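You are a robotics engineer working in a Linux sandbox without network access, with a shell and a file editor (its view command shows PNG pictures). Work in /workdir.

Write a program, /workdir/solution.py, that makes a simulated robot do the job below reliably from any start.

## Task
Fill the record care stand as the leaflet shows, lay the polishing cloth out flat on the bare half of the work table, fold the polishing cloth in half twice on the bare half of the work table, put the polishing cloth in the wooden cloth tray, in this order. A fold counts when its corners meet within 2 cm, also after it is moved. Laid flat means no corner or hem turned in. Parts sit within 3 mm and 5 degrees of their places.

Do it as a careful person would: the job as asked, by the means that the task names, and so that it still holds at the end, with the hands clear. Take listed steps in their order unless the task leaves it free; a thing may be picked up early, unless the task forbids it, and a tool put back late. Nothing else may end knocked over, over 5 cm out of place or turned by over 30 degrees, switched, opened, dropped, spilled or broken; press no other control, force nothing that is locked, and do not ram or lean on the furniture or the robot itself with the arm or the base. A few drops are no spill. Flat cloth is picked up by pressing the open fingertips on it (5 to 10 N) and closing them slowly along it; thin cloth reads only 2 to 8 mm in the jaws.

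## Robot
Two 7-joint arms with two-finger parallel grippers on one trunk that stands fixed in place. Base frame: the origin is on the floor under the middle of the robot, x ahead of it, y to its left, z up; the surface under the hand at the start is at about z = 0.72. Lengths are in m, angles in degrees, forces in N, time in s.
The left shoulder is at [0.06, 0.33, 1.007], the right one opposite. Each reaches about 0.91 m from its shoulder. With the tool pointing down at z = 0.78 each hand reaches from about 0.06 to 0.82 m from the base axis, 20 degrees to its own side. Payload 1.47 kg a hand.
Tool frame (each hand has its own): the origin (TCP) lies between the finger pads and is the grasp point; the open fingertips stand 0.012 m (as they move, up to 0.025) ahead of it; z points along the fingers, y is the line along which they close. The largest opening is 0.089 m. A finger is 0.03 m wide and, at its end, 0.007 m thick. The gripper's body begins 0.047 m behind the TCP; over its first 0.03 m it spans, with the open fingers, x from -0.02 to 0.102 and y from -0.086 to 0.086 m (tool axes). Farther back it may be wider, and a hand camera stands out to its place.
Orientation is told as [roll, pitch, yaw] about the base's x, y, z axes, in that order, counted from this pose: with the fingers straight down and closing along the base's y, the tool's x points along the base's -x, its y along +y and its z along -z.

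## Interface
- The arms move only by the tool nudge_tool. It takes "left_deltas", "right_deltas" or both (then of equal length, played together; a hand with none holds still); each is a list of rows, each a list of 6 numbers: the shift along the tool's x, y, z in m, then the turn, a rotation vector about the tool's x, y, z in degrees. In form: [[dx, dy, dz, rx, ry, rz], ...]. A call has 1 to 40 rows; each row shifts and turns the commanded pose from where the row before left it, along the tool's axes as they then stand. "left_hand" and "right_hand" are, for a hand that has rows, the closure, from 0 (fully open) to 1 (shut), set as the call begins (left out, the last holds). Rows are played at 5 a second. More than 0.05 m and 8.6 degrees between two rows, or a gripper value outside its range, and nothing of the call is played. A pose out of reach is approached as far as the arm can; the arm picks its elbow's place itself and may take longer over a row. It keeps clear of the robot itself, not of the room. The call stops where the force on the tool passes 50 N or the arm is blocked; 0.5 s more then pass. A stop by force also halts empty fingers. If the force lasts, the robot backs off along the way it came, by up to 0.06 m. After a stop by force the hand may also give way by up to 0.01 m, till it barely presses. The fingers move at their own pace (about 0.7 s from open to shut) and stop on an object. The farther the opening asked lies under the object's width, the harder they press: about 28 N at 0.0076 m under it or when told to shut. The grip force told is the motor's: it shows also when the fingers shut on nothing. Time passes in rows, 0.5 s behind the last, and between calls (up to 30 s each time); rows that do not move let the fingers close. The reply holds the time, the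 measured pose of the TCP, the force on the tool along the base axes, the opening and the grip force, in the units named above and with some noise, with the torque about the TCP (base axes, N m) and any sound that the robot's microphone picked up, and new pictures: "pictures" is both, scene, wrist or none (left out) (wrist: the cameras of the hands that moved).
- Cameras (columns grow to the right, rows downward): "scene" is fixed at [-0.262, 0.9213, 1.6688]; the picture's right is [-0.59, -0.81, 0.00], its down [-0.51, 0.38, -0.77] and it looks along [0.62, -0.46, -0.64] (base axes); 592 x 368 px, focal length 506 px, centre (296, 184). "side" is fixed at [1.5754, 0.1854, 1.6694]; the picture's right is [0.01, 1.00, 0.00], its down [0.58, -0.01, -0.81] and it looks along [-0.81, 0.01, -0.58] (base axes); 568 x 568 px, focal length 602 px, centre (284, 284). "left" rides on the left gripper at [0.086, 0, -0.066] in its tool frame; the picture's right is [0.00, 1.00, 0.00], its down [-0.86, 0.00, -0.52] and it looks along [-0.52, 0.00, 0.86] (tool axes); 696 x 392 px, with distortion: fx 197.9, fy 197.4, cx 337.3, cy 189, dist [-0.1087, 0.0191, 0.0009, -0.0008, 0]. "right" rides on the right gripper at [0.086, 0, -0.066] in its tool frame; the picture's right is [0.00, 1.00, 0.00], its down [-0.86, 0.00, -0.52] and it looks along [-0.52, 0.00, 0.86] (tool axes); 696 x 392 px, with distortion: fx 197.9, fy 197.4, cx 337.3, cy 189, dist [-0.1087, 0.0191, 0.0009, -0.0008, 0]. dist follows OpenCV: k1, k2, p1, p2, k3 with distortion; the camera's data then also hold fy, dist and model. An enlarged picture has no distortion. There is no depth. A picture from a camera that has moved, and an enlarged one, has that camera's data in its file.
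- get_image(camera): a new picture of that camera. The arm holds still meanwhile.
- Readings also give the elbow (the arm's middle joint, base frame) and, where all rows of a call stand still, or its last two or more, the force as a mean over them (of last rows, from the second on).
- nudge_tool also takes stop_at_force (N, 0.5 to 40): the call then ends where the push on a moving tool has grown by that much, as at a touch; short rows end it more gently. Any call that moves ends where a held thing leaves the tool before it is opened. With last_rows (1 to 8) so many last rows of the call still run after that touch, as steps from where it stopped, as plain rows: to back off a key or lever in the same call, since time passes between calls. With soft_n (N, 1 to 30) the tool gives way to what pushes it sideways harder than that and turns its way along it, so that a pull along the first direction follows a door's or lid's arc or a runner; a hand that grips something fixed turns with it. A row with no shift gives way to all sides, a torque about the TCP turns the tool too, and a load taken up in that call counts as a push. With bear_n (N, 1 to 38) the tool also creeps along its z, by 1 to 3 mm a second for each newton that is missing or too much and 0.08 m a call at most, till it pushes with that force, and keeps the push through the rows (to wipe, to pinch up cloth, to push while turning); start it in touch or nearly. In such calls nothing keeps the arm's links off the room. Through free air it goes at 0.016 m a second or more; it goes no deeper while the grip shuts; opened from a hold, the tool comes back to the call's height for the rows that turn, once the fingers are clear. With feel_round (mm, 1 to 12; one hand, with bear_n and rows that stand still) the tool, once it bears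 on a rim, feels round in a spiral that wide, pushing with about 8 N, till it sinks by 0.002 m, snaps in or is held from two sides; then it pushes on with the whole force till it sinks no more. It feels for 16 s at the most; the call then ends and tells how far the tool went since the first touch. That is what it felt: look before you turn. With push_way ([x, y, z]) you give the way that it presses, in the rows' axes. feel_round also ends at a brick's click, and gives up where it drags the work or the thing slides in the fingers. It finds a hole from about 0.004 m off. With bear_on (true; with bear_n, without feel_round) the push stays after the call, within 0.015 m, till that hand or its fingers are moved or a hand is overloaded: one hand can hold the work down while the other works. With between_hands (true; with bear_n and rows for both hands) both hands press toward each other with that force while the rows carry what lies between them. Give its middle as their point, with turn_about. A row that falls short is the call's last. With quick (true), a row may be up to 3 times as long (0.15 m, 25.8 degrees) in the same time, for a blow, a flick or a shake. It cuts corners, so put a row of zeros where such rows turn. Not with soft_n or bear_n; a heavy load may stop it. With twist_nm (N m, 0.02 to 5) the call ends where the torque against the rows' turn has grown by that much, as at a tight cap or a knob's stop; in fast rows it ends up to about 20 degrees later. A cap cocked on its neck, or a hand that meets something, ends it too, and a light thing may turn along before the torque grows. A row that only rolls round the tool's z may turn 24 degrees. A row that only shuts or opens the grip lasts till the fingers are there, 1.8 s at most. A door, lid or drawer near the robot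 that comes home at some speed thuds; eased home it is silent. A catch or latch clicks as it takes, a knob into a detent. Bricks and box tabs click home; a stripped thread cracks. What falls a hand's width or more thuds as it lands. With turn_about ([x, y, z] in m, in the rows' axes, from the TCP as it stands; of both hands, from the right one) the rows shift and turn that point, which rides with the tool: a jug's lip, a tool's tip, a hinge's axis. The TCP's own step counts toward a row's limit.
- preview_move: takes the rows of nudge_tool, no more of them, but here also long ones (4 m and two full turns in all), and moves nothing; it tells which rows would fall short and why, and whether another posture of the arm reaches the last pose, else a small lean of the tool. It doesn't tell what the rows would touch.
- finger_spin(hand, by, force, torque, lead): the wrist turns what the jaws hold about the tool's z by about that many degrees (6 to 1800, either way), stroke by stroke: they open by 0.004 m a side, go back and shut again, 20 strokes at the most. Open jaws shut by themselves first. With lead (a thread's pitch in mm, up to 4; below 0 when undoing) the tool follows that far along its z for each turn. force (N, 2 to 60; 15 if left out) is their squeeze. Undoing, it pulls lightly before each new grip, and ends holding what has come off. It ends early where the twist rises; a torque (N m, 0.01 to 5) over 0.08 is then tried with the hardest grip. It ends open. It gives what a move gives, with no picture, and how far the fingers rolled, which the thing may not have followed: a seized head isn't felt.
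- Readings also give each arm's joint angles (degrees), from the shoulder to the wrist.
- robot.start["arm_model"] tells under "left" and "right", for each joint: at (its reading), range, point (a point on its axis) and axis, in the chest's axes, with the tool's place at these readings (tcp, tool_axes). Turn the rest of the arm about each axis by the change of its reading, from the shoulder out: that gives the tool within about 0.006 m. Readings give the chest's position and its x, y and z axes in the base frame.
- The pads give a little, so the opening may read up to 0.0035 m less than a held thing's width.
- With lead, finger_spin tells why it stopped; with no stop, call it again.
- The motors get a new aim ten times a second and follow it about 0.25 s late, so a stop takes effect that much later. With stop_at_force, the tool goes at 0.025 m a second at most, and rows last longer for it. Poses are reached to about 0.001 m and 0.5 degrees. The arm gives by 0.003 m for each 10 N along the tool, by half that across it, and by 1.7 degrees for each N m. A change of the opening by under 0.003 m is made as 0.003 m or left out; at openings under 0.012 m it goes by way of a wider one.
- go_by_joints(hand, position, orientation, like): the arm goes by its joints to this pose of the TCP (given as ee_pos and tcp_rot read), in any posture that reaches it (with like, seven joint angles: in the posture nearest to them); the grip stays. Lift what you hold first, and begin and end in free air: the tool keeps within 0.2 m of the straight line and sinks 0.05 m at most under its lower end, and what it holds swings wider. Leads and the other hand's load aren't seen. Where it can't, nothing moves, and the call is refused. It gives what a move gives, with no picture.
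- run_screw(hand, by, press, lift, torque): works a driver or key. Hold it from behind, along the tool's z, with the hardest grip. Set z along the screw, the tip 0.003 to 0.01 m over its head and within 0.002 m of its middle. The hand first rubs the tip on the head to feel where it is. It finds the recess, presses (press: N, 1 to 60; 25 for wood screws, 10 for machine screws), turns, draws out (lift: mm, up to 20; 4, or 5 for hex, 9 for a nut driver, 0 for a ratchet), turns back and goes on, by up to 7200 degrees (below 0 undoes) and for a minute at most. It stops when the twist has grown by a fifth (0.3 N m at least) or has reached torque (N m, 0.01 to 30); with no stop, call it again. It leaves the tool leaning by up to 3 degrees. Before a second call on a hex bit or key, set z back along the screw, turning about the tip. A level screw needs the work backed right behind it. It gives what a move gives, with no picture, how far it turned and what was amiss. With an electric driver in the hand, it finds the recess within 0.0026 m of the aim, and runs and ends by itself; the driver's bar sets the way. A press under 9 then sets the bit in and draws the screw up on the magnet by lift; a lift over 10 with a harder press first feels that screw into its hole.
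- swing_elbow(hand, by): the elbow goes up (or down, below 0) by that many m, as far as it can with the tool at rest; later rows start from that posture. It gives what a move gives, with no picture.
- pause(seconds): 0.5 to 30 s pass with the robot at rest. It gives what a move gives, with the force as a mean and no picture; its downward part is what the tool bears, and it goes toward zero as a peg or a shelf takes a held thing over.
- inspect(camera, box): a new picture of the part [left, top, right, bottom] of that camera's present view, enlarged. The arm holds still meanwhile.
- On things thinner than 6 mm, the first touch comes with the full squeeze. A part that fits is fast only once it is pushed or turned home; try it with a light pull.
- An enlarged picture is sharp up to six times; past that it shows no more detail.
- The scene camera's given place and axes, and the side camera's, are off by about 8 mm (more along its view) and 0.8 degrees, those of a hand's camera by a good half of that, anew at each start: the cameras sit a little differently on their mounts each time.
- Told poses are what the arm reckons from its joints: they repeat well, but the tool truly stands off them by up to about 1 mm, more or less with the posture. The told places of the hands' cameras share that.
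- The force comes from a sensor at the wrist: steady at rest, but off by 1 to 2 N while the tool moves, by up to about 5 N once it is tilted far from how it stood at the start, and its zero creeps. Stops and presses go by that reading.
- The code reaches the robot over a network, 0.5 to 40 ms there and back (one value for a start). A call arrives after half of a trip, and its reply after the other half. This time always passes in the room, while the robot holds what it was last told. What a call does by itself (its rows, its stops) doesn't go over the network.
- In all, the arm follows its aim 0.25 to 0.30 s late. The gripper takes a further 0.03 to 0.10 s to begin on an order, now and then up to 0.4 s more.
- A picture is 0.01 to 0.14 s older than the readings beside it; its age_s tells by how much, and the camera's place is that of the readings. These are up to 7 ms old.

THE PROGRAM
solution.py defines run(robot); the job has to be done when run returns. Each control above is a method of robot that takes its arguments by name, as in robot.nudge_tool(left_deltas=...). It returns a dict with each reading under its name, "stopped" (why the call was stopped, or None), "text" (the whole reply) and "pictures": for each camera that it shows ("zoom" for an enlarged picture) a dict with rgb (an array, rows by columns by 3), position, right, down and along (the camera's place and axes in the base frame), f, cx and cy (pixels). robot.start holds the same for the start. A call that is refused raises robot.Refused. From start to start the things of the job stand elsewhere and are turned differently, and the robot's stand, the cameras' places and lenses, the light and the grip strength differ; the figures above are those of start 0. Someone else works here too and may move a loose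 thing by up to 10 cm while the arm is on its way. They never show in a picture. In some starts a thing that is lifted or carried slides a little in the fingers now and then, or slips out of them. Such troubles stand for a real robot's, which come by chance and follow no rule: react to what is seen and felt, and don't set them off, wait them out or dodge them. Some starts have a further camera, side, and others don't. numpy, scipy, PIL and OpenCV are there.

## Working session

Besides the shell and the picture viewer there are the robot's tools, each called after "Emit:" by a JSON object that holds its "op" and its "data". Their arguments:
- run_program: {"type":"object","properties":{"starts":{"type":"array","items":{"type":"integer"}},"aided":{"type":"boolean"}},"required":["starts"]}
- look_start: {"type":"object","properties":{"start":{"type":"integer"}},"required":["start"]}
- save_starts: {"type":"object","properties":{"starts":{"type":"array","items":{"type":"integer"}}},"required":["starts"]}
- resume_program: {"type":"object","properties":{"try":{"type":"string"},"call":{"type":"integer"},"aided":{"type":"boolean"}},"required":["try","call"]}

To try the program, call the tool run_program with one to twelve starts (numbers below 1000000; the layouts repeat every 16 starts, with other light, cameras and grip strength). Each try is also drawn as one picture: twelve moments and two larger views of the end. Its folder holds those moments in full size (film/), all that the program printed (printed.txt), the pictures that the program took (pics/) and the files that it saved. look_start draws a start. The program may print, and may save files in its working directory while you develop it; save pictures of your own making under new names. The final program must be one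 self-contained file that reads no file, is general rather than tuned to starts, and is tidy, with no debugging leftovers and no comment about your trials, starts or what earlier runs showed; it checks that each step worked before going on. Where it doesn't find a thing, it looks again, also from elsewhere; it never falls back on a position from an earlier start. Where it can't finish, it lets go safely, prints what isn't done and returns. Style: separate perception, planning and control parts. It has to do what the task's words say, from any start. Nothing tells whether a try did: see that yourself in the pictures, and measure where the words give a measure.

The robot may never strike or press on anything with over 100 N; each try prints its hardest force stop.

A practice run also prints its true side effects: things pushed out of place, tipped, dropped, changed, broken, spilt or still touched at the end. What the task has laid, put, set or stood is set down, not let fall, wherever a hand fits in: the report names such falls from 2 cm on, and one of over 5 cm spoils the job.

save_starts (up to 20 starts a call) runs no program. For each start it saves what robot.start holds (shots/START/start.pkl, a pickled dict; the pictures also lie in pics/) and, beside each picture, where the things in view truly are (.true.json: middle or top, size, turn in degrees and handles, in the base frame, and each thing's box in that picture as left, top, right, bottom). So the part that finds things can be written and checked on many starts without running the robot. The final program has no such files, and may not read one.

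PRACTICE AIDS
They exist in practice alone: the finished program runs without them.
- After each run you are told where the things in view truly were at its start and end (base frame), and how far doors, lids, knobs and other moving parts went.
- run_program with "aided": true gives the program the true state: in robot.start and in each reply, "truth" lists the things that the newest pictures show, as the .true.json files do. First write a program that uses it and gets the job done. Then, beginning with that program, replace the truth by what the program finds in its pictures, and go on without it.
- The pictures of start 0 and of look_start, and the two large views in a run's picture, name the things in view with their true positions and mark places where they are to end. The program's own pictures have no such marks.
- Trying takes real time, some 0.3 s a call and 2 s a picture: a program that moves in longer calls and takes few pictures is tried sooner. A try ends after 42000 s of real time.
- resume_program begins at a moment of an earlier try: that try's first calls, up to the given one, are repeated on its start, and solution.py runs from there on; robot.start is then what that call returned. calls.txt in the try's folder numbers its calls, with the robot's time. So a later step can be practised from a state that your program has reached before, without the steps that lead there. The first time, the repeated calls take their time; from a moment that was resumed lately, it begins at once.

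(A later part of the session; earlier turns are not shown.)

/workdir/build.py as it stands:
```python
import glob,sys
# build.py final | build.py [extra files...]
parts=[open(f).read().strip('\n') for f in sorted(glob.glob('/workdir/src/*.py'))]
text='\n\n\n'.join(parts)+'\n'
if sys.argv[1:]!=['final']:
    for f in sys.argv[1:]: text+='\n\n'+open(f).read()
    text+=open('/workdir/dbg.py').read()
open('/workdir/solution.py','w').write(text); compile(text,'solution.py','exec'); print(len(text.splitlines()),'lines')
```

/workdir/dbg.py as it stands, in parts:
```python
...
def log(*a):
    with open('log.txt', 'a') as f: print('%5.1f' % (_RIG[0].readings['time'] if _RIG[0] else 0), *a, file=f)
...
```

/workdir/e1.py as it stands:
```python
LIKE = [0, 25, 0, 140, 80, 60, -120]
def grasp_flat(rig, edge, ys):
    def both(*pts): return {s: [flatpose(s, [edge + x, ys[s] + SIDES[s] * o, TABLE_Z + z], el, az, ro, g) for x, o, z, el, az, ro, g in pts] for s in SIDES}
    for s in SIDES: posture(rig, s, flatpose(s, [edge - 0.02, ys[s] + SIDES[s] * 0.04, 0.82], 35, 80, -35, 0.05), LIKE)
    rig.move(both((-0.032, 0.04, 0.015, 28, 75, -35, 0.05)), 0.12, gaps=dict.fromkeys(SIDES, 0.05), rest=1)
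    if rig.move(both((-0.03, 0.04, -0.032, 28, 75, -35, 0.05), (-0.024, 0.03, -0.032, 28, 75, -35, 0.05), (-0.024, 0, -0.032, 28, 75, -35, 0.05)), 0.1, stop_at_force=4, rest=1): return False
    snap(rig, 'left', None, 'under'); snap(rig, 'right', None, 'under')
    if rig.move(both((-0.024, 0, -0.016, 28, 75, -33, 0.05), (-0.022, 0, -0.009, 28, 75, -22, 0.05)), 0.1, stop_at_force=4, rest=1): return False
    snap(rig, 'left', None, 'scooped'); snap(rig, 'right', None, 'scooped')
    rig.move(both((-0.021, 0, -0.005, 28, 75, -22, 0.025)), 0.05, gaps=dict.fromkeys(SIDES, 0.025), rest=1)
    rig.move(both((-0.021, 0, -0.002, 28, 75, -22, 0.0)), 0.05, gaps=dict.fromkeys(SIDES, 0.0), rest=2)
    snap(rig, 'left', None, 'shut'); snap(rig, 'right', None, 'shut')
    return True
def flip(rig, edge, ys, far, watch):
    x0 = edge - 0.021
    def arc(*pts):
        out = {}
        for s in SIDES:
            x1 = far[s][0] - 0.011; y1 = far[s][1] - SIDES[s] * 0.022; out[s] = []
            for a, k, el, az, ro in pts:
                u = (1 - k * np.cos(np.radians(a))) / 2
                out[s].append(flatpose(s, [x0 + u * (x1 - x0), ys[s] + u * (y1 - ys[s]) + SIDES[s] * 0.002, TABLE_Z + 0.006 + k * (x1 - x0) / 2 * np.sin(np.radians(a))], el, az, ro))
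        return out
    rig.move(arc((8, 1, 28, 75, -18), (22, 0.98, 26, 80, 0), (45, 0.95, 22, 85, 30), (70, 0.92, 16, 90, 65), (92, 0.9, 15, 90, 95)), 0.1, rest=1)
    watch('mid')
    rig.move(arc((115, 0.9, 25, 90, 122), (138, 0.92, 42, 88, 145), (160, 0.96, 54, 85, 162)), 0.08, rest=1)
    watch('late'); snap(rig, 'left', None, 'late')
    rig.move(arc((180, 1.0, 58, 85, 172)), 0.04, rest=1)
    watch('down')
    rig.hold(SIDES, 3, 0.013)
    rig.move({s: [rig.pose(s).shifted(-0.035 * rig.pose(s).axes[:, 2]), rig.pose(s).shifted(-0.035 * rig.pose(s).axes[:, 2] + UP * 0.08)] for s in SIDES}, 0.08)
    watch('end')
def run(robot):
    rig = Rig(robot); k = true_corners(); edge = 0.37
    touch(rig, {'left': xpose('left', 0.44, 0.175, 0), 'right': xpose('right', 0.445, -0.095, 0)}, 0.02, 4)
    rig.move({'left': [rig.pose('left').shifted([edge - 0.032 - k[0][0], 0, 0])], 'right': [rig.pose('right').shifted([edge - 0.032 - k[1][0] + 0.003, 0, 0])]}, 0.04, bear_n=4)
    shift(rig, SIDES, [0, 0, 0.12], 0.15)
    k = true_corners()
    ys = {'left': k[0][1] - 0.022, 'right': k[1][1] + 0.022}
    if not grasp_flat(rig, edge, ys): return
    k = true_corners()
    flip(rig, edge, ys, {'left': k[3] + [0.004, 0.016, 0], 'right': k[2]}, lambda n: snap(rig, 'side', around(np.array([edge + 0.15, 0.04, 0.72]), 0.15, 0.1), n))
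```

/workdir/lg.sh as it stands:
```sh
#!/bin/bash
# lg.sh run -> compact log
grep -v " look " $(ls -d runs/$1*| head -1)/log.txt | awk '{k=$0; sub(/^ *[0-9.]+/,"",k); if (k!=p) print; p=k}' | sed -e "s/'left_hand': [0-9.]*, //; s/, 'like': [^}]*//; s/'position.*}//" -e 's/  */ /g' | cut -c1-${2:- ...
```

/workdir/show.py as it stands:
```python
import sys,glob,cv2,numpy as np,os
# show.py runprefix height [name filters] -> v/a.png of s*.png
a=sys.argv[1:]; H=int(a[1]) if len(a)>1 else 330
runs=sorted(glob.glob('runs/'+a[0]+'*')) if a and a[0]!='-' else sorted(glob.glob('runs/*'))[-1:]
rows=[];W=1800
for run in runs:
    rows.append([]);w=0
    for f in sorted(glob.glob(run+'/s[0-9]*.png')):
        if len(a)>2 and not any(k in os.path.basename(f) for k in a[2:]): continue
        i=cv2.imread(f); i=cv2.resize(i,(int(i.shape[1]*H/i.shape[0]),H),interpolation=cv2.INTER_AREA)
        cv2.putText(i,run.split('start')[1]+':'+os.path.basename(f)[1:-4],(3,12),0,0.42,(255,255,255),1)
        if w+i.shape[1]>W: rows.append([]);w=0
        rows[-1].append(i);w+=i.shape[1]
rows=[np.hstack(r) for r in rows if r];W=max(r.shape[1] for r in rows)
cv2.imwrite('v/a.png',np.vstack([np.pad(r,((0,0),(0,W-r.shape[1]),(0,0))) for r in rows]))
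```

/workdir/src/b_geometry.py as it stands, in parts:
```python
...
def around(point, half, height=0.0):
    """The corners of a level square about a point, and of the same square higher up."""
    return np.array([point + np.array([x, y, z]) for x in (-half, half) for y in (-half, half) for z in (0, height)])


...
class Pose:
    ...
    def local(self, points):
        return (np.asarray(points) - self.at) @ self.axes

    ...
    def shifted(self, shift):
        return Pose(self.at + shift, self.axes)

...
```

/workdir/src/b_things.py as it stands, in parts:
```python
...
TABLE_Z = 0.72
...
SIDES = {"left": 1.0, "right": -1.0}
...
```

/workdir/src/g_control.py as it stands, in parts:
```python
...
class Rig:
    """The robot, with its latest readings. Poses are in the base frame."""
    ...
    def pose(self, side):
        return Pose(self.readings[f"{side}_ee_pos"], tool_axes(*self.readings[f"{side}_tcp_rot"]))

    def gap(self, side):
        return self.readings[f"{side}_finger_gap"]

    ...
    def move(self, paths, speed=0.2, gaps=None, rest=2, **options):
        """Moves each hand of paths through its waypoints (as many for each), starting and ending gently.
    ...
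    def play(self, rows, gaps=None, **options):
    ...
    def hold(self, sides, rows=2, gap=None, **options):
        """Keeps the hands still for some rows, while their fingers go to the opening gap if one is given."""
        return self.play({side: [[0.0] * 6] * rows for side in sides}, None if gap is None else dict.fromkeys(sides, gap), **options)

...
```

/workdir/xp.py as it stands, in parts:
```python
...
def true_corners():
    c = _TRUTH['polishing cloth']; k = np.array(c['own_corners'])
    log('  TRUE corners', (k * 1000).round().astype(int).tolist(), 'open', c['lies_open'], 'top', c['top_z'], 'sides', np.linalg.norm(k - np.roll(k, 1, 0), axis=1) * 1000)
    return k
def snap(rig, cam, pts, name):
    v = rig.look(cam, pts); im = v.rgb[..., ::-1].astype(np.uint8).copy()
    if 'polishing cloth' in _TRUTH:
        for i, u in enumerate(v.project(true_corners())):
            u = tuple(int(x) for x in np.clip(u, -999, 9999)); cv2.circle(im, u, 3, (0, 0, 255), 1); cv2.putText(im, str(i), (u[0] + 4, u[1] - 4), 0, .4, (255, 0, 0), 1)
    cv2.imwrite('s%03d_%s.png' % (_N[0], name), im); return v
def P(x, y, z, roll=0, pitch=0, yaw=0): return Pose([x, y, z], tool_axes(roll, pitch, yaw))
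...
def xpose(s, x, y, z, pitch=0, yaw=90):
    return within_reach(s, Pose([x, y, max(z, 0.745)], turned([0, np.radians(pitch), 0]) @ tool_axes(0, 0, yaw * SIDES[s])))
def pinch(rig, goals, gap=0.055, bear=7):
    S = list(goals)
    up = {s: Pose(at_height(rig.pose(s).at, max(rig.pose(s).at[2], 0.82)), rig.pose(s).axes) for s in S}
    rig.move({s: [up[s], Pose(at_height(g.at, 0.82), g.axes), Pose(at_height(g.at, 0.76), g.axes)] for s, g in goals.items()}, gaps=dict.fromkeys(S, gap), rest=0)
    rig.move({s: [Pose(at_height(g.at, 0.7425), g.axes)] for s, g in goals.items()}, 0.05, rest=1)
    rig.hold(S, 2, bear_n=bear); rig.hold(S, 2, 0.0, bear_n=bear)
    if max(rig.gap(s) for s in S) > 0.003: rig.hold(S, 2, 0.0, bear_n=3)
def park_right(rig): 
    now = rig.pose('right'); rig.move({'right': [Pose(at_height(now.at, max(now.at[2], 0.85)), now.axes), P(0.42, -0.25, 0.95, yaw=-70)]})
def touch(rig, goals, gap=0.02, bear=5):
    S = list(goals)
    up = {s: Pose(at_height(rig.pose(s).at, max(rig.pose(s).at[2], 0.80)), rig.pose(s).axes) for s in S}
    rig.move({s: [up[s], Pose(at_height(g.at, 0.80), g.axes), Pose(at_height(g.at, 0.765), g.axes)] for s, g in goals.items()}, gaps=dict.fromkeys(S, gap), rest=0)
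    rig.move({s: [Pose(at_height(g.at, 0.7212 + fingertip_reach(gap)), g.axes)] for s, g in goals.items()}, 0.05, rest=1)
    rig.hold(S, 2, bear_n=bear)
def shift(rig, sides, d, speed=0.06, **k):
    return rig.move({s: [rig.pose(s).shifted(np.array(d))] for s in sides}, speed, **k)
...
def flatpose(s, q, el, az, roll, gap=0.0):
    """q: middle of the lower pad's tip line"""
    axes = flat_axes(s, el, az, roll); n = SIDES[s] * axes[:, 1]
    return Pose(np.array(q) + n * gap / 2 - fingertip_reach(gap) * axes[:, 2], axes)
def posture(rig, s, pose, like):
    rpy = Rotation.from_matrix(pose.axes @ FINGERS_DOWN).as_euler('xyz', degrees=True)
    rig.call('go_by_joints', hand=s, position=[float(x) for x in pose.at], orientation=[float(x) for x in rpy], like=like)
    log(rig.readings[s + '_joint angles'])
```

```bash
cd /workdir && ./lg.sh 022 220 | tail -32; python show.py 022 300
```

```text
196.7 TRUE corners [[376, 197, 721], [386, -115, 732], [697, -113, 721], [682, 180, 732]] open 0.98 top 0.732 sides [306.7 312.4 311.2 293.6]
200.3 #1 nudge 15 {'right_hand': 0.78} l [440.1 175.5 764.4] [ 0.2 0. 90.1] gap 19.9 g0 F[-0.7 0.2 -0.3] r [444.5 -95.2 764.1] [ -0.2 0.2 -90. ] gap 19.9 g0 F[ 0. 0.4 -0.3] 
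201.9 #2 nudge 5 l [439.5 175.2 746.7] [ 0.1 0.1 90.1] gap 19.9 g0 F[-0.4 0.3 -0.1] r [445.4 -94.6 746.7] [ -0.1 -0.1 -90.1] gap 19.9 g0 F[-0.2 0.5 0.3] 
202.9 #3 nudge 2 {'bear_n': 4} l [440.3 174.8 746.4] [ 0. 0. 90.1] gap 19.9 g0 F[-1.7 0.7 6. ] r [445.8 -94.3 746.3] [ 0. -0.1 -90.1] gap 19.9 g0 F[-1.3 -1. 6.8] 
205.5 #4 nudge 10 {'bear_n': 4} l [403.4 174.8 746.4] [-0.2 0.1 90. ] gap 19.9 g0 F[ 0.6 -0.2 3.4] r [402. -95. 746.4] [ 0.1 0. -90.1] gap 19.9 g0 F[1.1 0.4 4.2] 
207.9 #5 nudge 9 l [402. 175.1 864.7] [ 0. 0.1 89.7] gap 19.9 g0 F[-0.3 0.3 -0.2] r [400.7 -94.4 863.8] [ -0.1 -0.1 -90.1] gap 19.9 g0 F[-0.2 0. -0.1] 
207.9 TRUE corners [[364, 197, 690], [353, -113, 697], [652, -120, 721], [646, 176, 732]] open 0.91 top 0.732 sides [285.9 310.3 300. 296.3]
209.9 #6 go_by 0 {'hand': 'left', l [335. 219.2 850.3] [ 49.8 28. 168.5] gap 19.9 g0 F[-0.5 0.3 -0.3] 
209.9 [-13.7, -15.3, 1.0, 165.9, 69.4, 61.6, -91.1]
212.2 #7 go_by 0 {'hand': 'right', r [ 335. -135.2 849.8] [ -49.8 27.9 -168.1] gap 19.9 g0 F[-0.4 0.3 0.4] 
212.2 [11.4, -15.5, -1.0, 166.6, 87.8, 50.2, -88.7]
214.2 #8 nudge 7 {'right_hand': 0.44} l [321.4 221.9 763.2] [ 56.8 30.3 176.7] gap 49.9 g0 F[-0.3 0.2 0.1] r [ 321.7 -137.2 763.8] [ -56.7 30.6 -176.8] gap 49.9 g0 F[-0.4 0.2 0.8] 
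218.3 #9 nudge 8 {'stop_at_force': 4} l [330. 181.2 717.9] [ 57. 30.8 176.7] gap 49.9 g0 F[-0.4 0.4 -0.4] r [329.2 -97.5 716.6] [ -56.6 30.5 -176.7] gap 49.9 g0 F[-0.4 0.4 1.1] 
218.3 TRUE corners [[364, 197, 690], [350, -105, 707], [652, -120, 721], [646, 176, 732]] open 0.91 top 0.732 sides [285.9 302.8 302.7 296.3]
220.5 #12 nudge 6 {'stop_at_force': 4} l [336.8 181.4 741.1] [ 60.3 19.1 -175.6] gap 49.9 g0 F[-0.6 0.7 -0.1] r [337.3 -97.3 742.5] [-60.4 19. 175.6] gap 49.9 g0 F[-0.6 0.3 1.2] 
220.5 TRUE corners [[364, 197, 690], [361, -106, 729], [652, -120, 721], [646, 176, 732]] open 0.92 top 0.732 sides [285.9 305.5 291.4 296.3]
222.2 #15 nudge 5 {'right_hand': 0.72} l [340. 189.6 737.1] [ 59.8 19.3 -175.9] gap 25.0 g0 F[-0.5 0.5 -0.5] r [ 339.9 -106.2 736.5] [-60.3 19.5 175.7] gap 25.0 g0 F[-0.4 0.5 0.8] 
223.9 #16 nudge 6 {'right_hand': 1.0} l [343.3 196.1 729.8] [ 60.3 19.1 -175.7] gap 0.0 g23 F[-0.4 0.6 -0.2] r [ 343.4 -111.4 730. ] [-60.3 19.5 175.7] gap 0.0 g23 F[-0.4 0.4 0.7] 
223.9 TRUE corners [[365, 197, 690], [365, -103, 734], [652, -120, 721], [646, 176, 732]] open 0.92 top 0.734 sides [284.9 303.2 287.8 296.3]
228.4 #19 nudge 19 l [497.2 197.4 862.9] [-16.9 -74.3 -72.3] gap 0.0 g22 F[-0.5 0.3 -0.3] r [ 500.3 -119.4 862.9] [ 18.8 -74.2 70.5] gap 0.0 g23 F[-0.4 0.4 0.9] 
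228.4 TRUE corners [[365, 196, 690], [352, -112, 699], [652, -120, 721], [646, 176, 732]] open 0.91 top 0.732 sides [284.8 308.4 300.9 296.3]
231.9 #21 nudge 14 l [624.2 186.1 793.5] [-35. -10.5 -10. ] gap 0.0 g23 F[-0.2 0.2 -0.4] r [ 625.9 -113.8 793. ] [ 34.5 -10.5 9.9] gap 0.0 g23 F[-0.4 0.3 0.2] 
231.9 TRUE corners [[365, 196, 690], [352, -112, 699], [652, -120, 721], [646, 176, 732]] open 0.91 top 0.732 sides [284.8 308.4 300.9 296.3]
234.6 #24 nudge 10 l [638. 185.5 746.2] [-31.4 -4.4 -1.8] gap 0.0 g22 F[-0.3 0.4 -0.4] r [ 639.3 -112.4 747. ] [31.7 -4.2 1.9] gap 0.0 g22 F[-0.4 0.2 0.4] 
234.6 TRUE corners [[360, 198, 693], [352, -112, 700], [652, -121, 721], [644, 175, 723]] open 0.91 top 0.729 sides [286.5 310.2 300.9 296.1]
236.0 #26 nudge 3 {'right_hand': 0.85} l [638.6 186. 747.4] [-31.4 -4.5 -1.8] gap 12.9 g0 F[ 0.2 -0.1 2.3] r [ 639.9 -112.9 747.6] [31.7 -4.2 1.8] gap 12.9 g0 F[0.1 0.5 2.5] 
239.0 #27 nudge 12 l [636.3 203.1 856.3] [-31.4 -4.4 -1.9] gap 12.9 g0 F[-0.5 0.5 -0.3] r [ 638.9 -131.4 856. ] [31.7 -4.2 1.9] gap 12.9 g0 F[-0.3 0.4 0.1] 
239.0 TRUE corners [[357, 198, 695], [352, -112, 699], [652, -122, 721], [647, 178, 730]] open 0.92 top 0.73 sides [292.8 310.1 301. 300.2]
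239.0 done real 196
```

View /workdir/v/a.png

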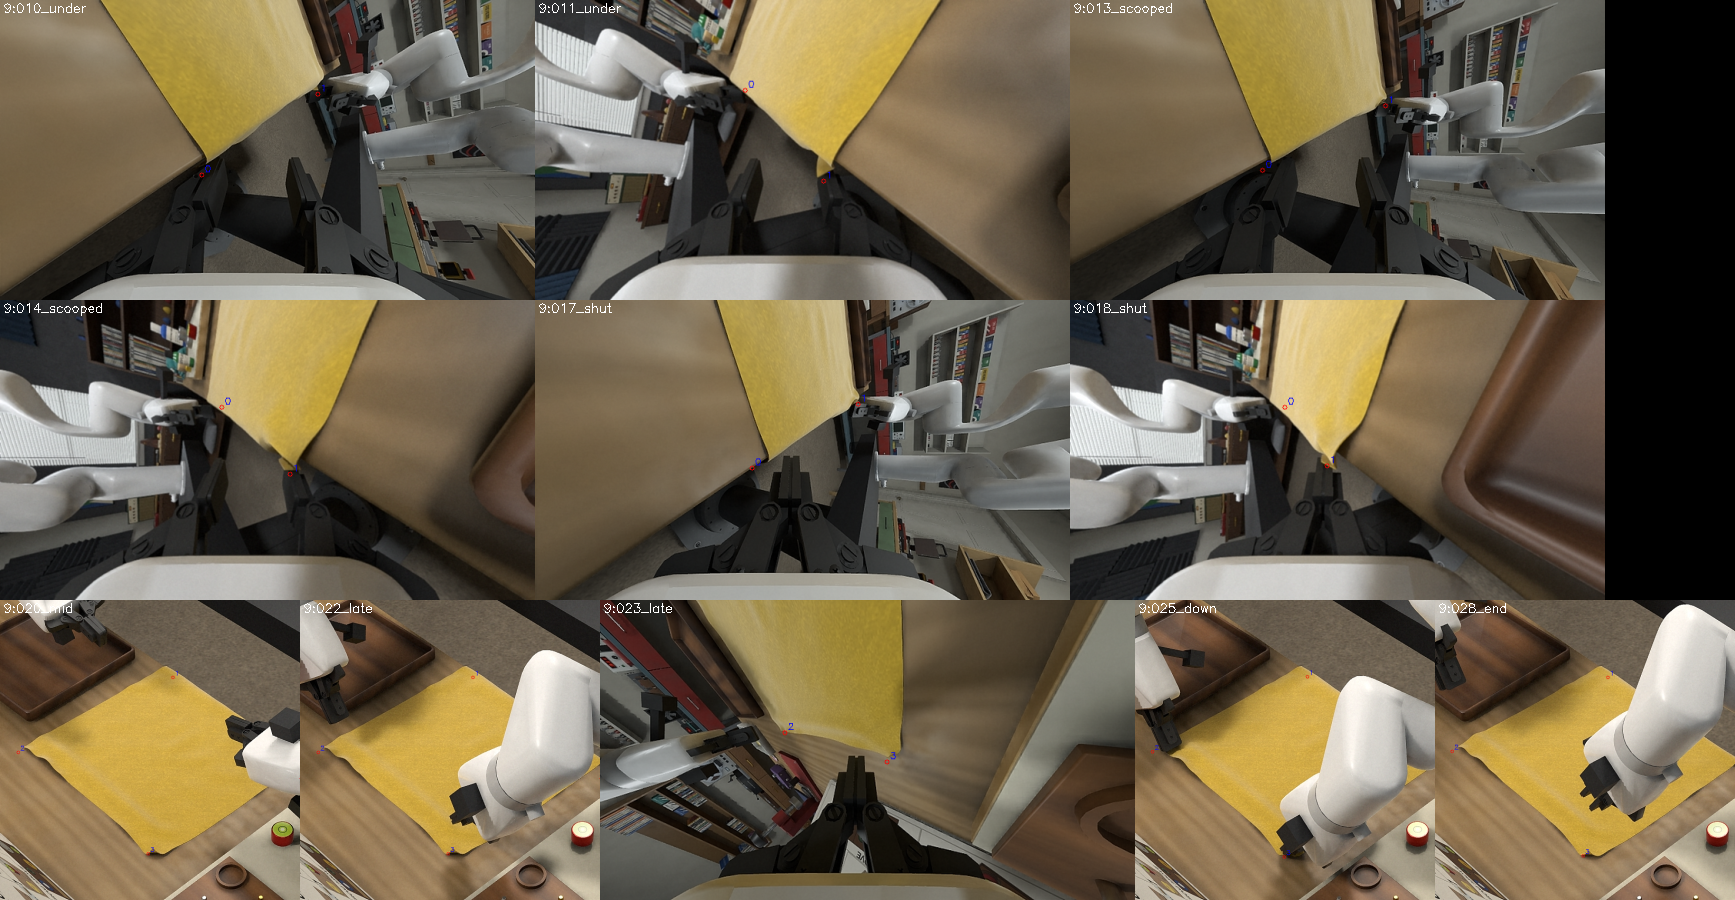

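```bash
cd /workdir && echo "RUN = int(_re.search(r'runs/(\d+)', _os.getcwd()).group(1))" >> xp.py && python - <<'E'
s=open('e1.py').read()
head=s.split('def run(robot):')[0]
a=head.index('def grasp_flat'); b=head.index('def flip')
head=head[:a]+'''def grasp_flat(rig, edge, ys, el=42, ro=-8):
    def both(*pts): return {s: [flatpose(s, [edge + x, ys[s] + SIDES[s] * o, TABLE_Z + z], el, 88, ro, g) for x, o, z, g in pts] for s in SIDES}
    for s in SIDES: posture(rig, s, flatpose(s, [edge - 0.02, ys[s] + SIDES[s] * 0.04, 0.82], el, 88, ro, 0.05), LIKE)
    rig.move(both((-0.026, 0.035, 0.01, 0.05)), 0.12, gaps=dict.fromkeys(SIDES, 0.05), rest=1)
    if rig.move(both((-0.026, 0.035, -0.028, 0.05)), 0.1, stop_at_force=4, rest=1): return False
    face = {}
    for s in SIDES:
        rig.move({s: [rig.pose(s).shifted([0.016, 0, 0])]}, 0.012, stop_at_force=2, rest=0)
        face[s] = rig.pose(s).at[0]
        rig.move({s: [rig.pose(s).shifted([-0.0022, 0, 0])]}, 0.02, rest=1)
    if shift2(rig, 0, -0.035, 0, 0.1, stop_at_force=4, rest=1): return False
    true_corners()
    if shift2(rig, 0, 0, 0.02, 0.1, stop_at_force=4, rest=1): return False
    snap(rig, 'left', None, 'scooped'); snap(rig, 'right', None, 'scooped')
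    n = 0.0125
    for g in (0.025, 0.0):
        shift2(rig, 0, n * np.sin(np.radians(el)), -n * np.cos(np.radians(el)) + 0.004, 0.05, gaps=dict.fromkeys(SIDES, g), rest=2)
    snap(rig, 'left', None, 'shut'); snap(rig, 'right', None, 'shut')
    return max(rig.gap(s) for s in SIDES) > 0.0005
def shift2(rig, x, o, z, speed, **k): return rig.move({s: [rig.pose(s).shifted([x, SIDES[s] * o, z])] for s in SIDES}, speed, **k)
'''+head[b:].replace("x0 = edge - 0.021","x0 = edge - 0.018").replace("far[s][0] - 0.011","far[s][0] + 0.002").replace("* 0.022; out","* 0.018; out").replace("(8, 1, 28, 75, -18), (22, 0.98, 26, 80, 0), (45, 0.95, 22, 85, 30), (70, 0.92, 16, 90, 65), (92, 0.9, 15, 90, 95)","(8, 1, 42, 88, -5), (22, 0.98, 38, 90, 8), (45, 0.95, 30, 90, 35), (70, 0.92, 20, 90, 65), (92, 0.9, 16, 90, 95)")
open('e1.py','w').write(head+'''def run(robot):
    rig = Rig(robot); k = true_corners(); edge = 0.37
    touch(rig, {'left': xpose('left', 0.44, 0.175, 0), 'right': xpose('right', 0.445, -0.095, 0)}, 0.02, 4)
    if RUN == 23:
        rig.move({'left': [rig.pose('left').shifted([edge - k[0][0], 0, 0])], 'right': [rig.pose('right').shifted([edge - k[1][0] + 0.003, 0, 0])]}, 0.04, bear_n=4)
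        for i in range(14):
            true_corners(); rig.play({s: [[*map(float, rig.pose(s).local(rig.pose(s).at + [-0.0035, 0, 0])), 0, 0, 0]] for s in SIDES}, bear_n=4)
        return
    rig.move({'left': [rig.pose('left').shifted([edge - 0.016 - k[0][0], 0, 0])], 'right': [rig.pose('right').shifted([edge - 0.016 - k[1][0] + 0.003, 0, 0])]}, 0.04, bear_n=4)
    shift(rig, SIDES, [0, 0, 0.12], 0.15)
    k = true_corners()
    ys = {'left': k[0][1] - 0.018, 'right': k[1][1] + 0.018}
    if not grasp_flat(rig, edge, ys): return
    k = true_corners()
    flip(rig, edge, ys, {'left': k[3] + [0.004, 0.016, 0], 'right': k[2]}, lambda n: snap(rig, 'side', around(np.array([edge + 0.15, 0.04, 0.72]), 0.15, 0.1), n))
''')
E
python build.py xp.py e1.py
```

```text
1343 lines
```

Emit:
{"op": "resume_program", "data": {"try": "017_start9", "call": 106, "aided": true}}

```text
start 9: the program ran to its end; ended at 216 s after 18 calls; force stops 0; side effects: rc cloth is still touched; picture: runs/023_start9/film.png
truly, at the start (base frame, m): record wash bottle middle [0.53, 0.465, 0.8], turned -90.0 degrees; stylus fluid vial middle [0.45, 0.285, 0.78], turned -90.0 degrees; record weight middle [0.525, 0.38, 0.766], turned -90.0 degrees; single adaptor middle [0.448, 0.346, 0.754], turned -90.0 degrees; velvet record brush middle [0.447, 0.446, 0.763], turned -86.0 degrees; bubble level middle [0.52, 0.295, 0.757], turned -90.0 degrees; polishing cloth middle [0.554, 0.084, 0.742], its own corners [[0.574, 0.063, 0.721], [0.636, 0.018, 0.725], [0.55, 0.124, 0.721], [0.448, 0.106, 0.721]], 21% lying open; bare half of the work table top [0.65, 0.31, 0.72], turned -90.0 degrees; tray top [0.507, -0.275, 0.725], turned -88.0 degrees; cream care board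 middle [0.565, 0.38, 0.734], turned -90.0 degrees; record care stand middle [0.65, 0.38, 0.76], turned -90.0 degrees
truly, at the end (base frame, m): record wash bottle middle [0.53, 0.465, 0.8], turned -90.0 degrees; stylus fluid vial middle [0.45, 0.285, 0.78], turned -90.0 degrees; record weight middle [0.525, 0.38, 0.766], turned -90.0 degrees; single adaptor middle [0.448, 0.346, 0.754], turned -90.0 degrees; velvet record brush middle [0.447, 0.446, 0.763], turned -86.0 degrees; bubble level middle [0.52, 0.295, 0.757], turned -90.0 degrees; polishing cloth middle [0.483, 0.038, 0.717], its own corners [[0.369, 0.198, 0.676], [0.358, -0.114, 0.68], [0.636, -0.12, 0.721], [0.63, 0.176, 0.732]], 85% lying open; bare half of the work table top [0.65, 0.31, 0.72], turned -90.0 degrees; tray top [0.507, -0.275, 0.725], turned -88.0 degrees; wooden cloth tray middle [0.507, -0.275, 0.731], turned -88.0 degrees; cream care board middle [0.565, 0.38, 0.734], turned -90.0 degrees; record care stand middle [0.65, 0.38, 0.76], turned -90.0 degrees
```

Emit:
{"op": "resume_program", "data": {"try": "017_start9", "call": 106, "aided": true}}

```text
start 9: the program ran to its end; ended at 215 s after 9 calls; force stops 0; side effects: rc vial is still touched; picture: runs/024_start9/film.png
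truly, at the start (base frame, m): record wash bottle middle [0.53, 0.465, 0.8], turned -90.0 degrees; stylus fluid vial middle [0.45, 0.285, 0.78], turned -90.0 degrees; record weight middle [0.525, 0.38, 0.766], turned -90.0 degrees; single adaptor middle [0.448, 0.346, 0.754], turned -90.0 degrees; velvet record brush middle [0.447, 0.446, 0.763], turned -86.0 degrees; bubble level middle [0.52, 0.295, 0.757], turned -90.0 degrees; polishing cloth middle [0.554, 0.084, 0.742], its own corners [[0.574, 0.063, 0.721], [0.636, 0.018, 0.725], [0.55, 0.124, 0.721], [0.448, 0.106, 0.721]], 21% lying open; bare half of the work table top [0.65, 0.31, 0.72], turned -90.0 degrees; tray top [0.507, -0.275, 0.725], turned -88.0 degrees; cream care board middle [0.565, 0.38, 0.734], turned -90.0 degrees; record care stand middle [0.65, 0.38, 0.76], turned -90.0 degrees
truly, at the end (base frame, m): record wash bottle middle [0.53, 0.465, 0.8], turned -90.0 degrees; stylus fluid vial middle [0.45, 0.285, 0.78], turned -90.0 degrees; record weight middle [0.525, 0.38, 0.766], turned -90.0 degrees; single adaptor middle [0.448, 0.346, 0.754], turned -90.0 degrees; velvet record brush middle [0.447, 0.446, 0.763], turned -86.0 degrees; bubble level middle [0.52, 0.295, 0.757], turned -90.0 degrees; polishing cloth middle [0.51, 0.039, 0.721], its own corners [[0.358, 0.198, 0.713], [0.354, -0.113, 0.725], [0.668, -0.119, 0.721], [0.66, 0.177, 0.732]], 97% lying open; bare half of the work table top [0.65, 0.31, 0.72], turned -90.0 degrees; tray top [0.507, -0.275, 0.725], turned -88.0 degrees; wooden cloth tray middle [0.507, -0.275, 0.731], turned -88.0 degrees; cream care board middle [0.565, 0.38, 0.734], turned -90.0 degrees; record care stand middle [0.65, 0.38, 0.76], turned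 -90.0 degrees
```

```bash
cd /workdir; ./lg.sh 023 220 | cut -c1-75 | tail -29 | sed 's/TRUE corners//; s/nudge.*} l//' | paste - - | cut -c1-130; ./lg.sh 024 200 | tail -n +7 | sed 's/ open .*//'; python show.py 024 300
```

```text
204.7  [[375, 198, 721], [374, -113, 731], [686, -119, 721], [6	205.4 #5  [433.5 174.3 746.6] [-0.3 0.1 90.1] gap 19
205.4  [[374, 198, 721], [371, -113, 730], [682, -121, 721], [6	206.2 #6  [429.5 174.6 746.4] [-0.3 0.1 90.1] gap 19
206.2  [[369, 198, 721], [367, -113, 730], [679, -121, 721], [6	207.0 #7  [425.1 175. 746.6] [-0.2 0.1 90.1] gap 19.
207.0  [[364, 198, 721], [363, -113, 730], [674, -121, 721], [6	207.8 #8  [421.5 175.1 746.6] [-0.2 0.1 90.1] gap 19
207.8  [[361, 198, 718], [358, -113, 728], [671, -121, 721], [6	208.6 #9  [418.2 175.2 746.5] [-0.2 0.1 90.1] gap 19
208.6  [[358, 198, 714], [355, -113, 726], [668, -120, 721], [6	209.4 #10  [415.5 174.5 746.5] [-0.3 0.1 90.1] gap 1
209.4  [[359, 198, 710], [351, -113, 722], [664, -121, 721], [6	210.1 #11  [411.3 174.5 746.5] [-0.2 0.1 90.1] gap 1
210.1  [[358, 197, 706], [349, -114, 718], [661, -120, 721], [6	210.9 #12  [408.9 174.6 746.5] [-0.3 0.1 90.1] gap 1
210.9  [[357, 198, 704], [348, -114, 709], [657, -120, 721], [6	211.7 #13  [404.1 174.7 746.5] [-0.2 0.1 90. ] gap 1
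211.7  [[359, 198, 695], [354, -114, 697], [654, -120, 721], [6	212.5 #14  [400.5 174.5 746.4] [-0.1 0.1 90. ] gap 1
212.5  [[366, 196, 690], [353, -114, 697], [651, -120, 721], [6	213.3 #15  [397.1 175. 746.7] [-0.2 0.1 90.1] gap 19
213.3  [[360, 198, 690], [351, -114, 696], [647, -120, 721], [6	214.1 #16  [393.5 174.9 746.4] [-0.2 0.1 90.1] gap 1
214.1  [[357, 199, 692], [348, -114, 696], [643, -120, 721], [6	214.8 #17  [390.8 174.9 746.4] [-0.3 0.1 90.1] gap 1
214.8  [[352, 200, 693], [360, -114, 679], [640, -121, 721], [6	215.6 #18  [386.8 175.1 746.5] [-0.2 0.1 90.2] gap 1
215.6 done real 122	
207.5 TRUE corners [[358, 198, 713], [354, -113, 725], [668, -119, 721], [660, 177, 732]]
209.4 #6 go_by 0 {'hand': 'left', l [347.1 220.3 853.9] [ 48. 5.9 176.6] gap 19.9 g0 F[-0.7 0.2 -0.3] 
209.4 [-41.3, -15.9, 32.6, 159.2, 64.6, 66.6, -61.8]
211.9 #7 go_by 0 {'hand': 'right', r [ 346.9 -134.8 853.9] [ -47.6 5.8 -176.9] gap 19.9 g0 F[-0.5 0.2 0.6] 
211.9 [-41.0, -22.0, 51.7, 159.8, 82.0, 64.5, -56.4]
213.9 #8 nudge 7 {'right_hand': 0.44} l [340. 215.3 763.4] [ 47.5 6. 176.8] gap 49.9 g0 F[-0.2 0.1 -0.2] r [ 340.7 -129.8 763.9] [ -47.8 6.2 -176.5] gap 49.9 g0 F[-0.2 0.2 0.5] 
215.3 #9 nudge 5 {'stop_at_force': 4} l [339.9 215.1 751.3] [ 47.2 6.4 176.7] gap 49.9 g0 F[-1.4 -0.1 2.8] r [ 340.4 -130. 749.9] [ -47.7 6.2 -176.5] gap 49.9 g0 F[-0.4 0.1 0.8] STOP stopped in row 3 
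215.3 done real 78Traceback (most recent call last):
  File "/workdir/show.py", line 14, in <module>
    rows=[np.hstack(r) for r in rows if r];W=max(r.shape[1] for r in rows)
                                             ~~~^^^^^^^^^^^^^^^^^^^^^^^^^^
ValueError: max() iterable argument is empty
```

```bash
cd /workdir && cp e1.py e_flat.py && cat > e1.py <<'E'
def run(robot):
    rig = Rig(robot); k = true_corners()
    near = {'left': 0.376, 'right': 0.383}; far = {'left': 0.688, 'right': 0.697}; ys = {'left': 0.165, 'right': -0.092}
    for attempt, g in enumerate((0.066, 0.062, 0.07)):
        mid = {s: (near[s] + far[s]) / 2 for s in SIDES}
        pinch(rig, {s: xpose(s, mid[s], ys[s], 0) for s in SIDES}, g)
        k2 = true_corners(); d = k2 - k
        off = {'left': d[0][0] + d[3][0] - 2 * (rig.pose('left').at[0] - mid['left']), 'right': d[1][0] + d[2][0] - 2 * (rig.pose('right').at[0] - mid['right'])}
        log('off', {s: round(o * 1000) for s, o in off.items()}, d[:, 0] * 1000)
        snap(rig, 'side', around(np.array([0.52, 0.04, 0.72]), 0.15, 0.02), 'pinched')
        if max(abs(o) for o in off.values()) < 0.009: break
        rig.hold(SIDES, 3, g, bear_n=5); shift(rig, SIDES, [0, 0, 0.05], 0.1)
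        k2 = true_corners(); d = k2 - k; log('undone', d[:, 0] * 1000)
        snap(rig, 'side', around(np.array([0.52, 0.04, 0.72]), 0.15, 0.02), 'undone')
        near['left'] += d[0][0]; near['right'] += d[1][0]; far['right'] += d[2][0]; far['left'] += d[3][0]; k = k2
    else: return
    rig.move({s: [xpose(s, 0.56, ys[s], 0.85), xpose(s, 0.63, ys[s], 0.905)] for s in SIDES}, 0.1); true_corners()
    rig.move({s: [xpose(s, 0.55, ys[s], 0.87), xpose(s, 0.47, ys[s], 0.80, -20), xpose(s, 0.43, ys[s], 0.752, -35)] for s in SIDES}, 0.1)
    rig.hold(SIDES, 3, 0.02); rig.move({s: [xpose(s, 0.40, ys[s], 0.79, -35), xpose(s, 0.40, ys[s], 0.86)] for s in SIDES}, 0.1)
    park_right(rig); k = true_corners()
    snap(rig, 'side', around(np.array([0.52, 0.04, 0.72]), 0.15, 0.02), 'folded')
E
python build.py xp.py e1.py
```

```text
1309 lines
```

Emit:
{"op": "resume_program", "data": {"try": "017_start9", "call": 106, "aided": true}}

```text
start 9: the program ran to its end; ended at 224 s after 11 calls; force stops 0; side effects: none; picture: runs/025_start9/film.png
truly, at the start (base frame, m): record wash bottle middle [0.53, 0.465, 0.8], turned -90.0 degrees; stylus fluid vial middle [0.45, 0.285, 0.78], turned -90.0 degrees; record weight middle [0.525, 0.38, 0.766], turned -90.0 degrees; single adaptor middle [0.448, 0.346, 0.754], turned -90.0 degrees; velvet record brush middle [0.447, 0.446, 0.763], turned -86.0 degrees; bubble level middle [0.52, 0.295, 0.757], turned -90.0 degrees; polishing cloth middle [0.554, 0.084, 0.742], its own corners [[0.574, 0.063, 0.721], [0.636, 0.018, 0.725], [0.55, 0.124, 0.721], [0.448, 0.106, 0.721]], 21% lying open; bare half of the work table top [0.65, 0.31, 0.72], turned -90.0 degrees; tray top [0.507, -0.275, 0.725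], turned -88.0 degrees; cream care board middle [0.565, 0.38, 0.734], turned -90.0 degrees; record care stand middle [0.65, 0.38, 0.76], turned -90.0 degrees
truly, at the end (base frame, m): record wash bottle middle [0.53, 0.465, 0.8], turned -90.0 degrees; stylus fluid vial middle [0.45, 0.285, 0.78], turned -90.0 degrees; record weight middle [0.525, 0.38, 0.766], turned -90.0 degrees; single adaptor middle [0.448, 0.346, 0.754], turned -90.0 degrees; velvet record brush middle [0.447, 0.446, 0.763], turned -86.0 degrees; bubble level middle [0.52, 0.295, 0.757], turned -90.0 degrees; polishing cloth middle [0.483, 0.042, 0.723], its own corners [[0.545, 0.203, 0.721], [0.552, -0.113, 0.721], [0.565, -0.112, 0.722], [0.548, 0.183, 0.732]], 48% lying open; bare half of the work table top [0.65, 0.31, 0.72], turned -90.0 degrees; tray top [0.507, -0.275, 0.725], turned -88.0 degrees; wooden cloth tray middle [0.507, -0.275, 0.731], turned -88.0 degrees; cream care board middle [0.565, 0.38, 0.734], turned -90.0 degrees; record care stand middle [0.65, 0.38, 0.76], turned -90.0 degrees; badge tray middle [0.72, -0.41, 0.732], turned -90.0 degrees; pin badge middle [0.748, -0.36, 0.727], turned -97.0 degrees; pin badge middle [0.747, -0.41, 0.727], turned -96.0 degrees; pin badge middle [0.747, -0.461, 0.727], turned -82.0 degrees
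truly, parts that move: badge press plunger slides from 0 (shut) to 31 (open) mm: -0 at the start, -0 to -0 on the way, -0 at the end; badge die slide slides from 0 (shut) to 100 (open) mm: 0 at the start, 0 to 0 on the way, 0 at the end
```

```bash
cd /workdir; ./lg.sh 025 200 | sed 's/ open .*//; s/\[ *-\?0\.[0-9]* *-\?0\.[0-9]* *-\?[89][09]\.[0-9 ]*\]//g' | grep -v "nudge [0-9]* l"; python show.py 025 400
```

```text
196.7 TRUE corners [[376, 197, 721], [386, -115, 732], [697, -113, 721], [682, 180, 732]]
200.7 #1 nudge 16 {'right_hand': 0.26} l [532. 165.3 760.3]  gap 65.9 g0 F[-0.5 0.4 -0.1] r [539.1 -92.5 759.2]  gap 65.9 g0 F[0. 0.1 0.1] 
203.2 #3 nudge 2 {'bear_n': 7} l [532.7 164.4 740.8]  gap 66.7 g2 F[-1.7 1. 7. ] r [541.3 -91.2 740.4]  gap 66.7 g2 F[-1.4 -0.3 6.6] 
209.0 #4 nudge 2 {'right_hand': 1.0, 'bear_n': 7} l [533.5 163.9 745.9]  gap 2.7 g3 F[-0.3 0.6 6.4] r [540.9 -90.3 745.7]  gap 2.7 g7 F[-1.3 0.7 7. ] 
209.0 TRUE corners [[410, 198, 721], [421, -115, 732], [664, -119, 721], [651, 184, 732]]
209.0 off {'left': 0, 'right': 0} [ 34. 35. -33. -31.]
209.0 TRUE corners [[410, 198, 721], [421, -115, 732], [664, -119, 721], [651, 184, 732]]
212.5 TRUE corners [[631, 201, 755], [626, -113, 755], [641, -115, 750], [649, 180, 763]]
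218.7 #8 nudge 3 {'right_hand': 0.78} l [430.5 164.3 751.1] [-35.1 0.4 90. ] gap 19.9 g0 F[-0.6 0.6 -0.3] r [430.9 -90.1 754. ] [ 35.5 0. -90.2] gap 19.9 g0 F[0.1 0.5 0.4] 
224.2 #10 nudge 9 r [ 419.2 -250.2 950.4] [ 0. -0.4 -70.4] gap 19.9 g0 F[ 0.1 0.3 -0.1] 
224.2 TRUE corners [[545, 203, 721], [552, -113, 721], [565, -112, 722], [548, 183, 732]]
224.2 done real 218
```

View /workdir/v/a.png

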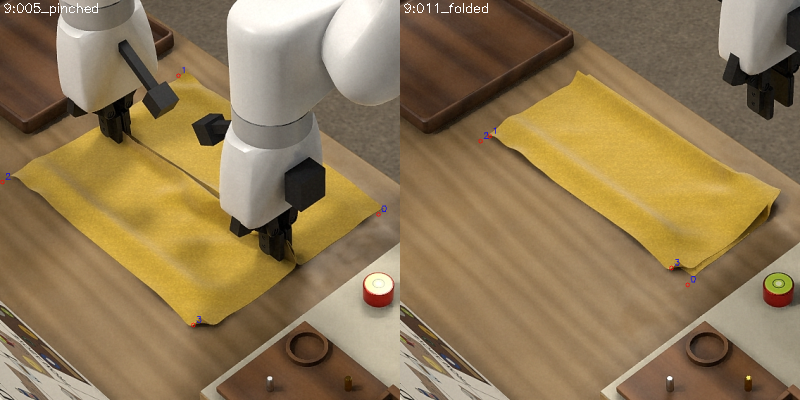

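```bash
cd /workdir
cat > e1.py <<'E'
def run(robot):
    rig = Rig(robot); k = true_corners(); c = np.array([0.485, 0.044, 0.72])
    g, bear = {26: (0.064, 7), 27: (0.089, 10)}[RUN]
    rig.move({'right': [P(0.36, -0.2, 0.92, yaw=-40)]})
    pinch(rig, {'left': xpose('left', c[0], c[1], 0, yaw=0)}, g, bear)
    k2 = true_corners(); log((k2 - k)[:, 1] * 1000)
    snap(rig, 'side', around(c, 0.08, 0.02), 'pinched'); snap(rig, 'left', around(c, 0.06), 'pinched')
    if rig.gap('left') > 0.008:
        rig.hold(['left'], 2, 0.02, bear_n=3); rig.hold(['left'], 2, 0.0, bear_n=3); snap(rig, 'left', around(c, 0.06), 'again')
    rig.move({'left': [xpose('left', c[0], c[1] + 0.02, 0.83, yaw=0), xpose('left', c[0], c[1] + 0.07, 0.905, yaw=0)]}, 0.1)
    snap(rig, 'side', around(c + [0, 0.05, 0], 0.1, 0.15), 'hang')
    rig.move({'left': [P(c[0], c[1] + 0.0, 0.87), P(c[0], c[1] - 0.07, 0.80, roll=-20), P(c[0], c[1] - 0.11, 0.754, roll=-35)]}, 0.1)
    snap(rig, 'side', around(c, 0.1, 0.02), 'laid')
    rig.hold(['left'], 3, 0.025); rig.move({'left': [P(c[0], c[1] - 0.14, 0.79, roll=-35), P(c[0], c[1] - 0.14, 0.88, roll=-35)]}, 0.1)
    snap(rig, 'side', around(c, 0.1, 0.02), 'end')
E
sed -i 's/roll=-20/roll=20/; s/roll=-35/roll=35/g' e1.py
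python build.py xp.py e1.py
```

```text
1303 lines
```

Emit:
{"op": "resume_program", "data": {"try": "025_start9", "call": 117, "aided": true}}

```text
start 9: the program ran to its end; ended at 251 s after 14 calls; force stops 0; side effects: rc cloth is still touched; picture: runs/026_start9/film.png
truly, at the start (base frame, m): record wash bottle middle [0.53, 0.465, 0.8], turned -90.0 degrees; stylus fluid vial middle [0.45, 0.285, 0.78], turned -90.0 degrees; record weight middle [0.525, 0.38, 0.766], turned -90.0 degrees; single adaptor middle [0.448, 0.346, 0.754], turned -90.0 degrees; velvet record brush middle [0.447, 0.446, 0.763], turned -86.0 degrees; bubble level middle [0.52, 0.295, 0.757], turned -90.0 degrees; polishing cloth middle [0.554, 0.084, 0.742], its own corners [[0.574, 0.063, 0.721], [0.636, 0.018, 0.725], [0.55, 0.124, 0.721], [0.448, 0.106, 0.721]], 21% lying open; bare half of the work table top [0.65, 0.31, 0.72], turned -90.0 degrees; tray top [0.507, -0.275, 0.725], turned -88.0 degrees; cream care board middle [0.565, 0.38, 0.734], turned -90.0 degrees; record care stand middle [0.65, 0.38, 0.76], turned -90.0 degrees
truly, at the end (base frame, m): record wash bottle middle [0.53, 0.465, 0.8], turned -90.0 degrees; stylus fluid vial middle [0.45, 0.285, 0.78], turned -90.0 degrees; record weight middle [0.525, 0.38, 0.766], turned -90.0 degrees; single adaptor middle [0.448, 0.346, 0.754], turned -90.0 degrees; velvet record brush middle [0.447, 0.446, 0.763], turned -86.0 degrees; bubble level middle [0.52, 0.295, 0.757], turned -90.0 degrees; polishing cloth middle [0.482, 0.001, 0.731], its own corners [[0.545, 0.089, 0.722], [0.543, 0.081, 0.721], [0.546, 0.021, 0.721], [0.546, 0.065, 0.733]], 25% lying open; bare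 half of the work table top [0.65, 0.31, 0.72], turned -90.0 degrees; tray top [0.507, -0.275, 0.725], turned -88.0 degrees; wooden cloth tray middle [0.507, -0.275, 0.731], turned -88.0 degrees; pin badge middle [0.748, -0.36, 0.727], turned -97.0 degrees; badge tray middle [0.72, -0.41, 0.732], turned -90.0 degrees; pin badge middle [0.747, -0.41, 0.727], turned -96.0 degrees; badge die slide middle [0.909, -0.19, 0.742], slid to 0.0 (shut 0.0, open 0.1)
truly, parts that move: badge press plunger slides from 0 (shut) to 31 (open) mm: -0 at the start, -0 to -0 on the way, -0 at the end; badge die slide slides from 0 (shut) to 100 (open) mm: 0 at the start, 0 to 0 on the way, 0 at the end
```

```bash
cd /workdir; ./lg.sh 026 200 | sed 's/ open .*//; s/\[ *-\?0\.[0-9]* *-\?0\.[0-9]* *-\?[89][09]\.[0-9 ]*\]//g' | grep -v "nudge [0-9]* l"; python show.py 026 400
```

```text
224.3 TRUE corners [[545, 203, 721], [552, -113, 721], [565, -112, 722], [548, 183, 732]]
226.7 #1 nudge 9 r [ 359.8 -200.5 920.6] [ -0.2 0.5 -40. ] gap 19.9 g0 F[0. 0.1 0.1] 
230.5 #2 nudge 16 {'left_hand': 0.28} l [485.3 44.2 758.2] [0.5 0.1 0.2] gap 63.6 g0 F[-0.5 0.4 -0.4] 
233.0 #4 nudge 2 {'bear_n': 7} l [485.2 43.6 741.6] [-0.1 -0.1 0.2] gap 64.0 g1 F[-2.3 0.6 7.1] 
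238.8 #5 nudge 2 {'bear_n': 7} l [486.8 42.5 746.2] [-0.4 -0.3 -0.1] gap 2.7 g9 F[-1. 0.6 7.7] 
238.8 TRUE corners [[550, 179, 721], [551, -95, 721], [564, -84, 723], [550, 155, 733]]
238.8 [-24. 18. 28. -28.]
238.8 TRUE corners [[550, 179, 721], [551, -95, 721], [564, -84, 722], [550, 155, 733]]
242.1 TRUE corners [[538, 132, 729], [542, 106, 732], [556, 96, 748], [522, 148, 761]]
247.6 TRUE corners [[545, 89, 722], [543, 81, 721], [546, 21, 721], [546, 65, 733]]
249.1 #12 nudge 3 {'left_hand': 0.72} l [486.1 -66.6 754.1] [34.9 -0.4 0.3] gap 25.0 g0 F[-0.4 0.8 -0.1] 
250.7 SHORT time: 250.7 left_ee_pos: [0.4857, -0.0745, 0.7645] left_tcp_rot: [34.8, 0.1, 0.0] left_wrist_force: [-0.2, 0.5, -0.7] left_wrist_torque: [-0.04, -0.05, 0.02] left_finger_gap: 0.025 left_gr
250.7 TRUE corners [[545, 89, 722], [543, 81, 721], [546, 21, 721], [546, 65, 733]]
250.7 done real 448
```

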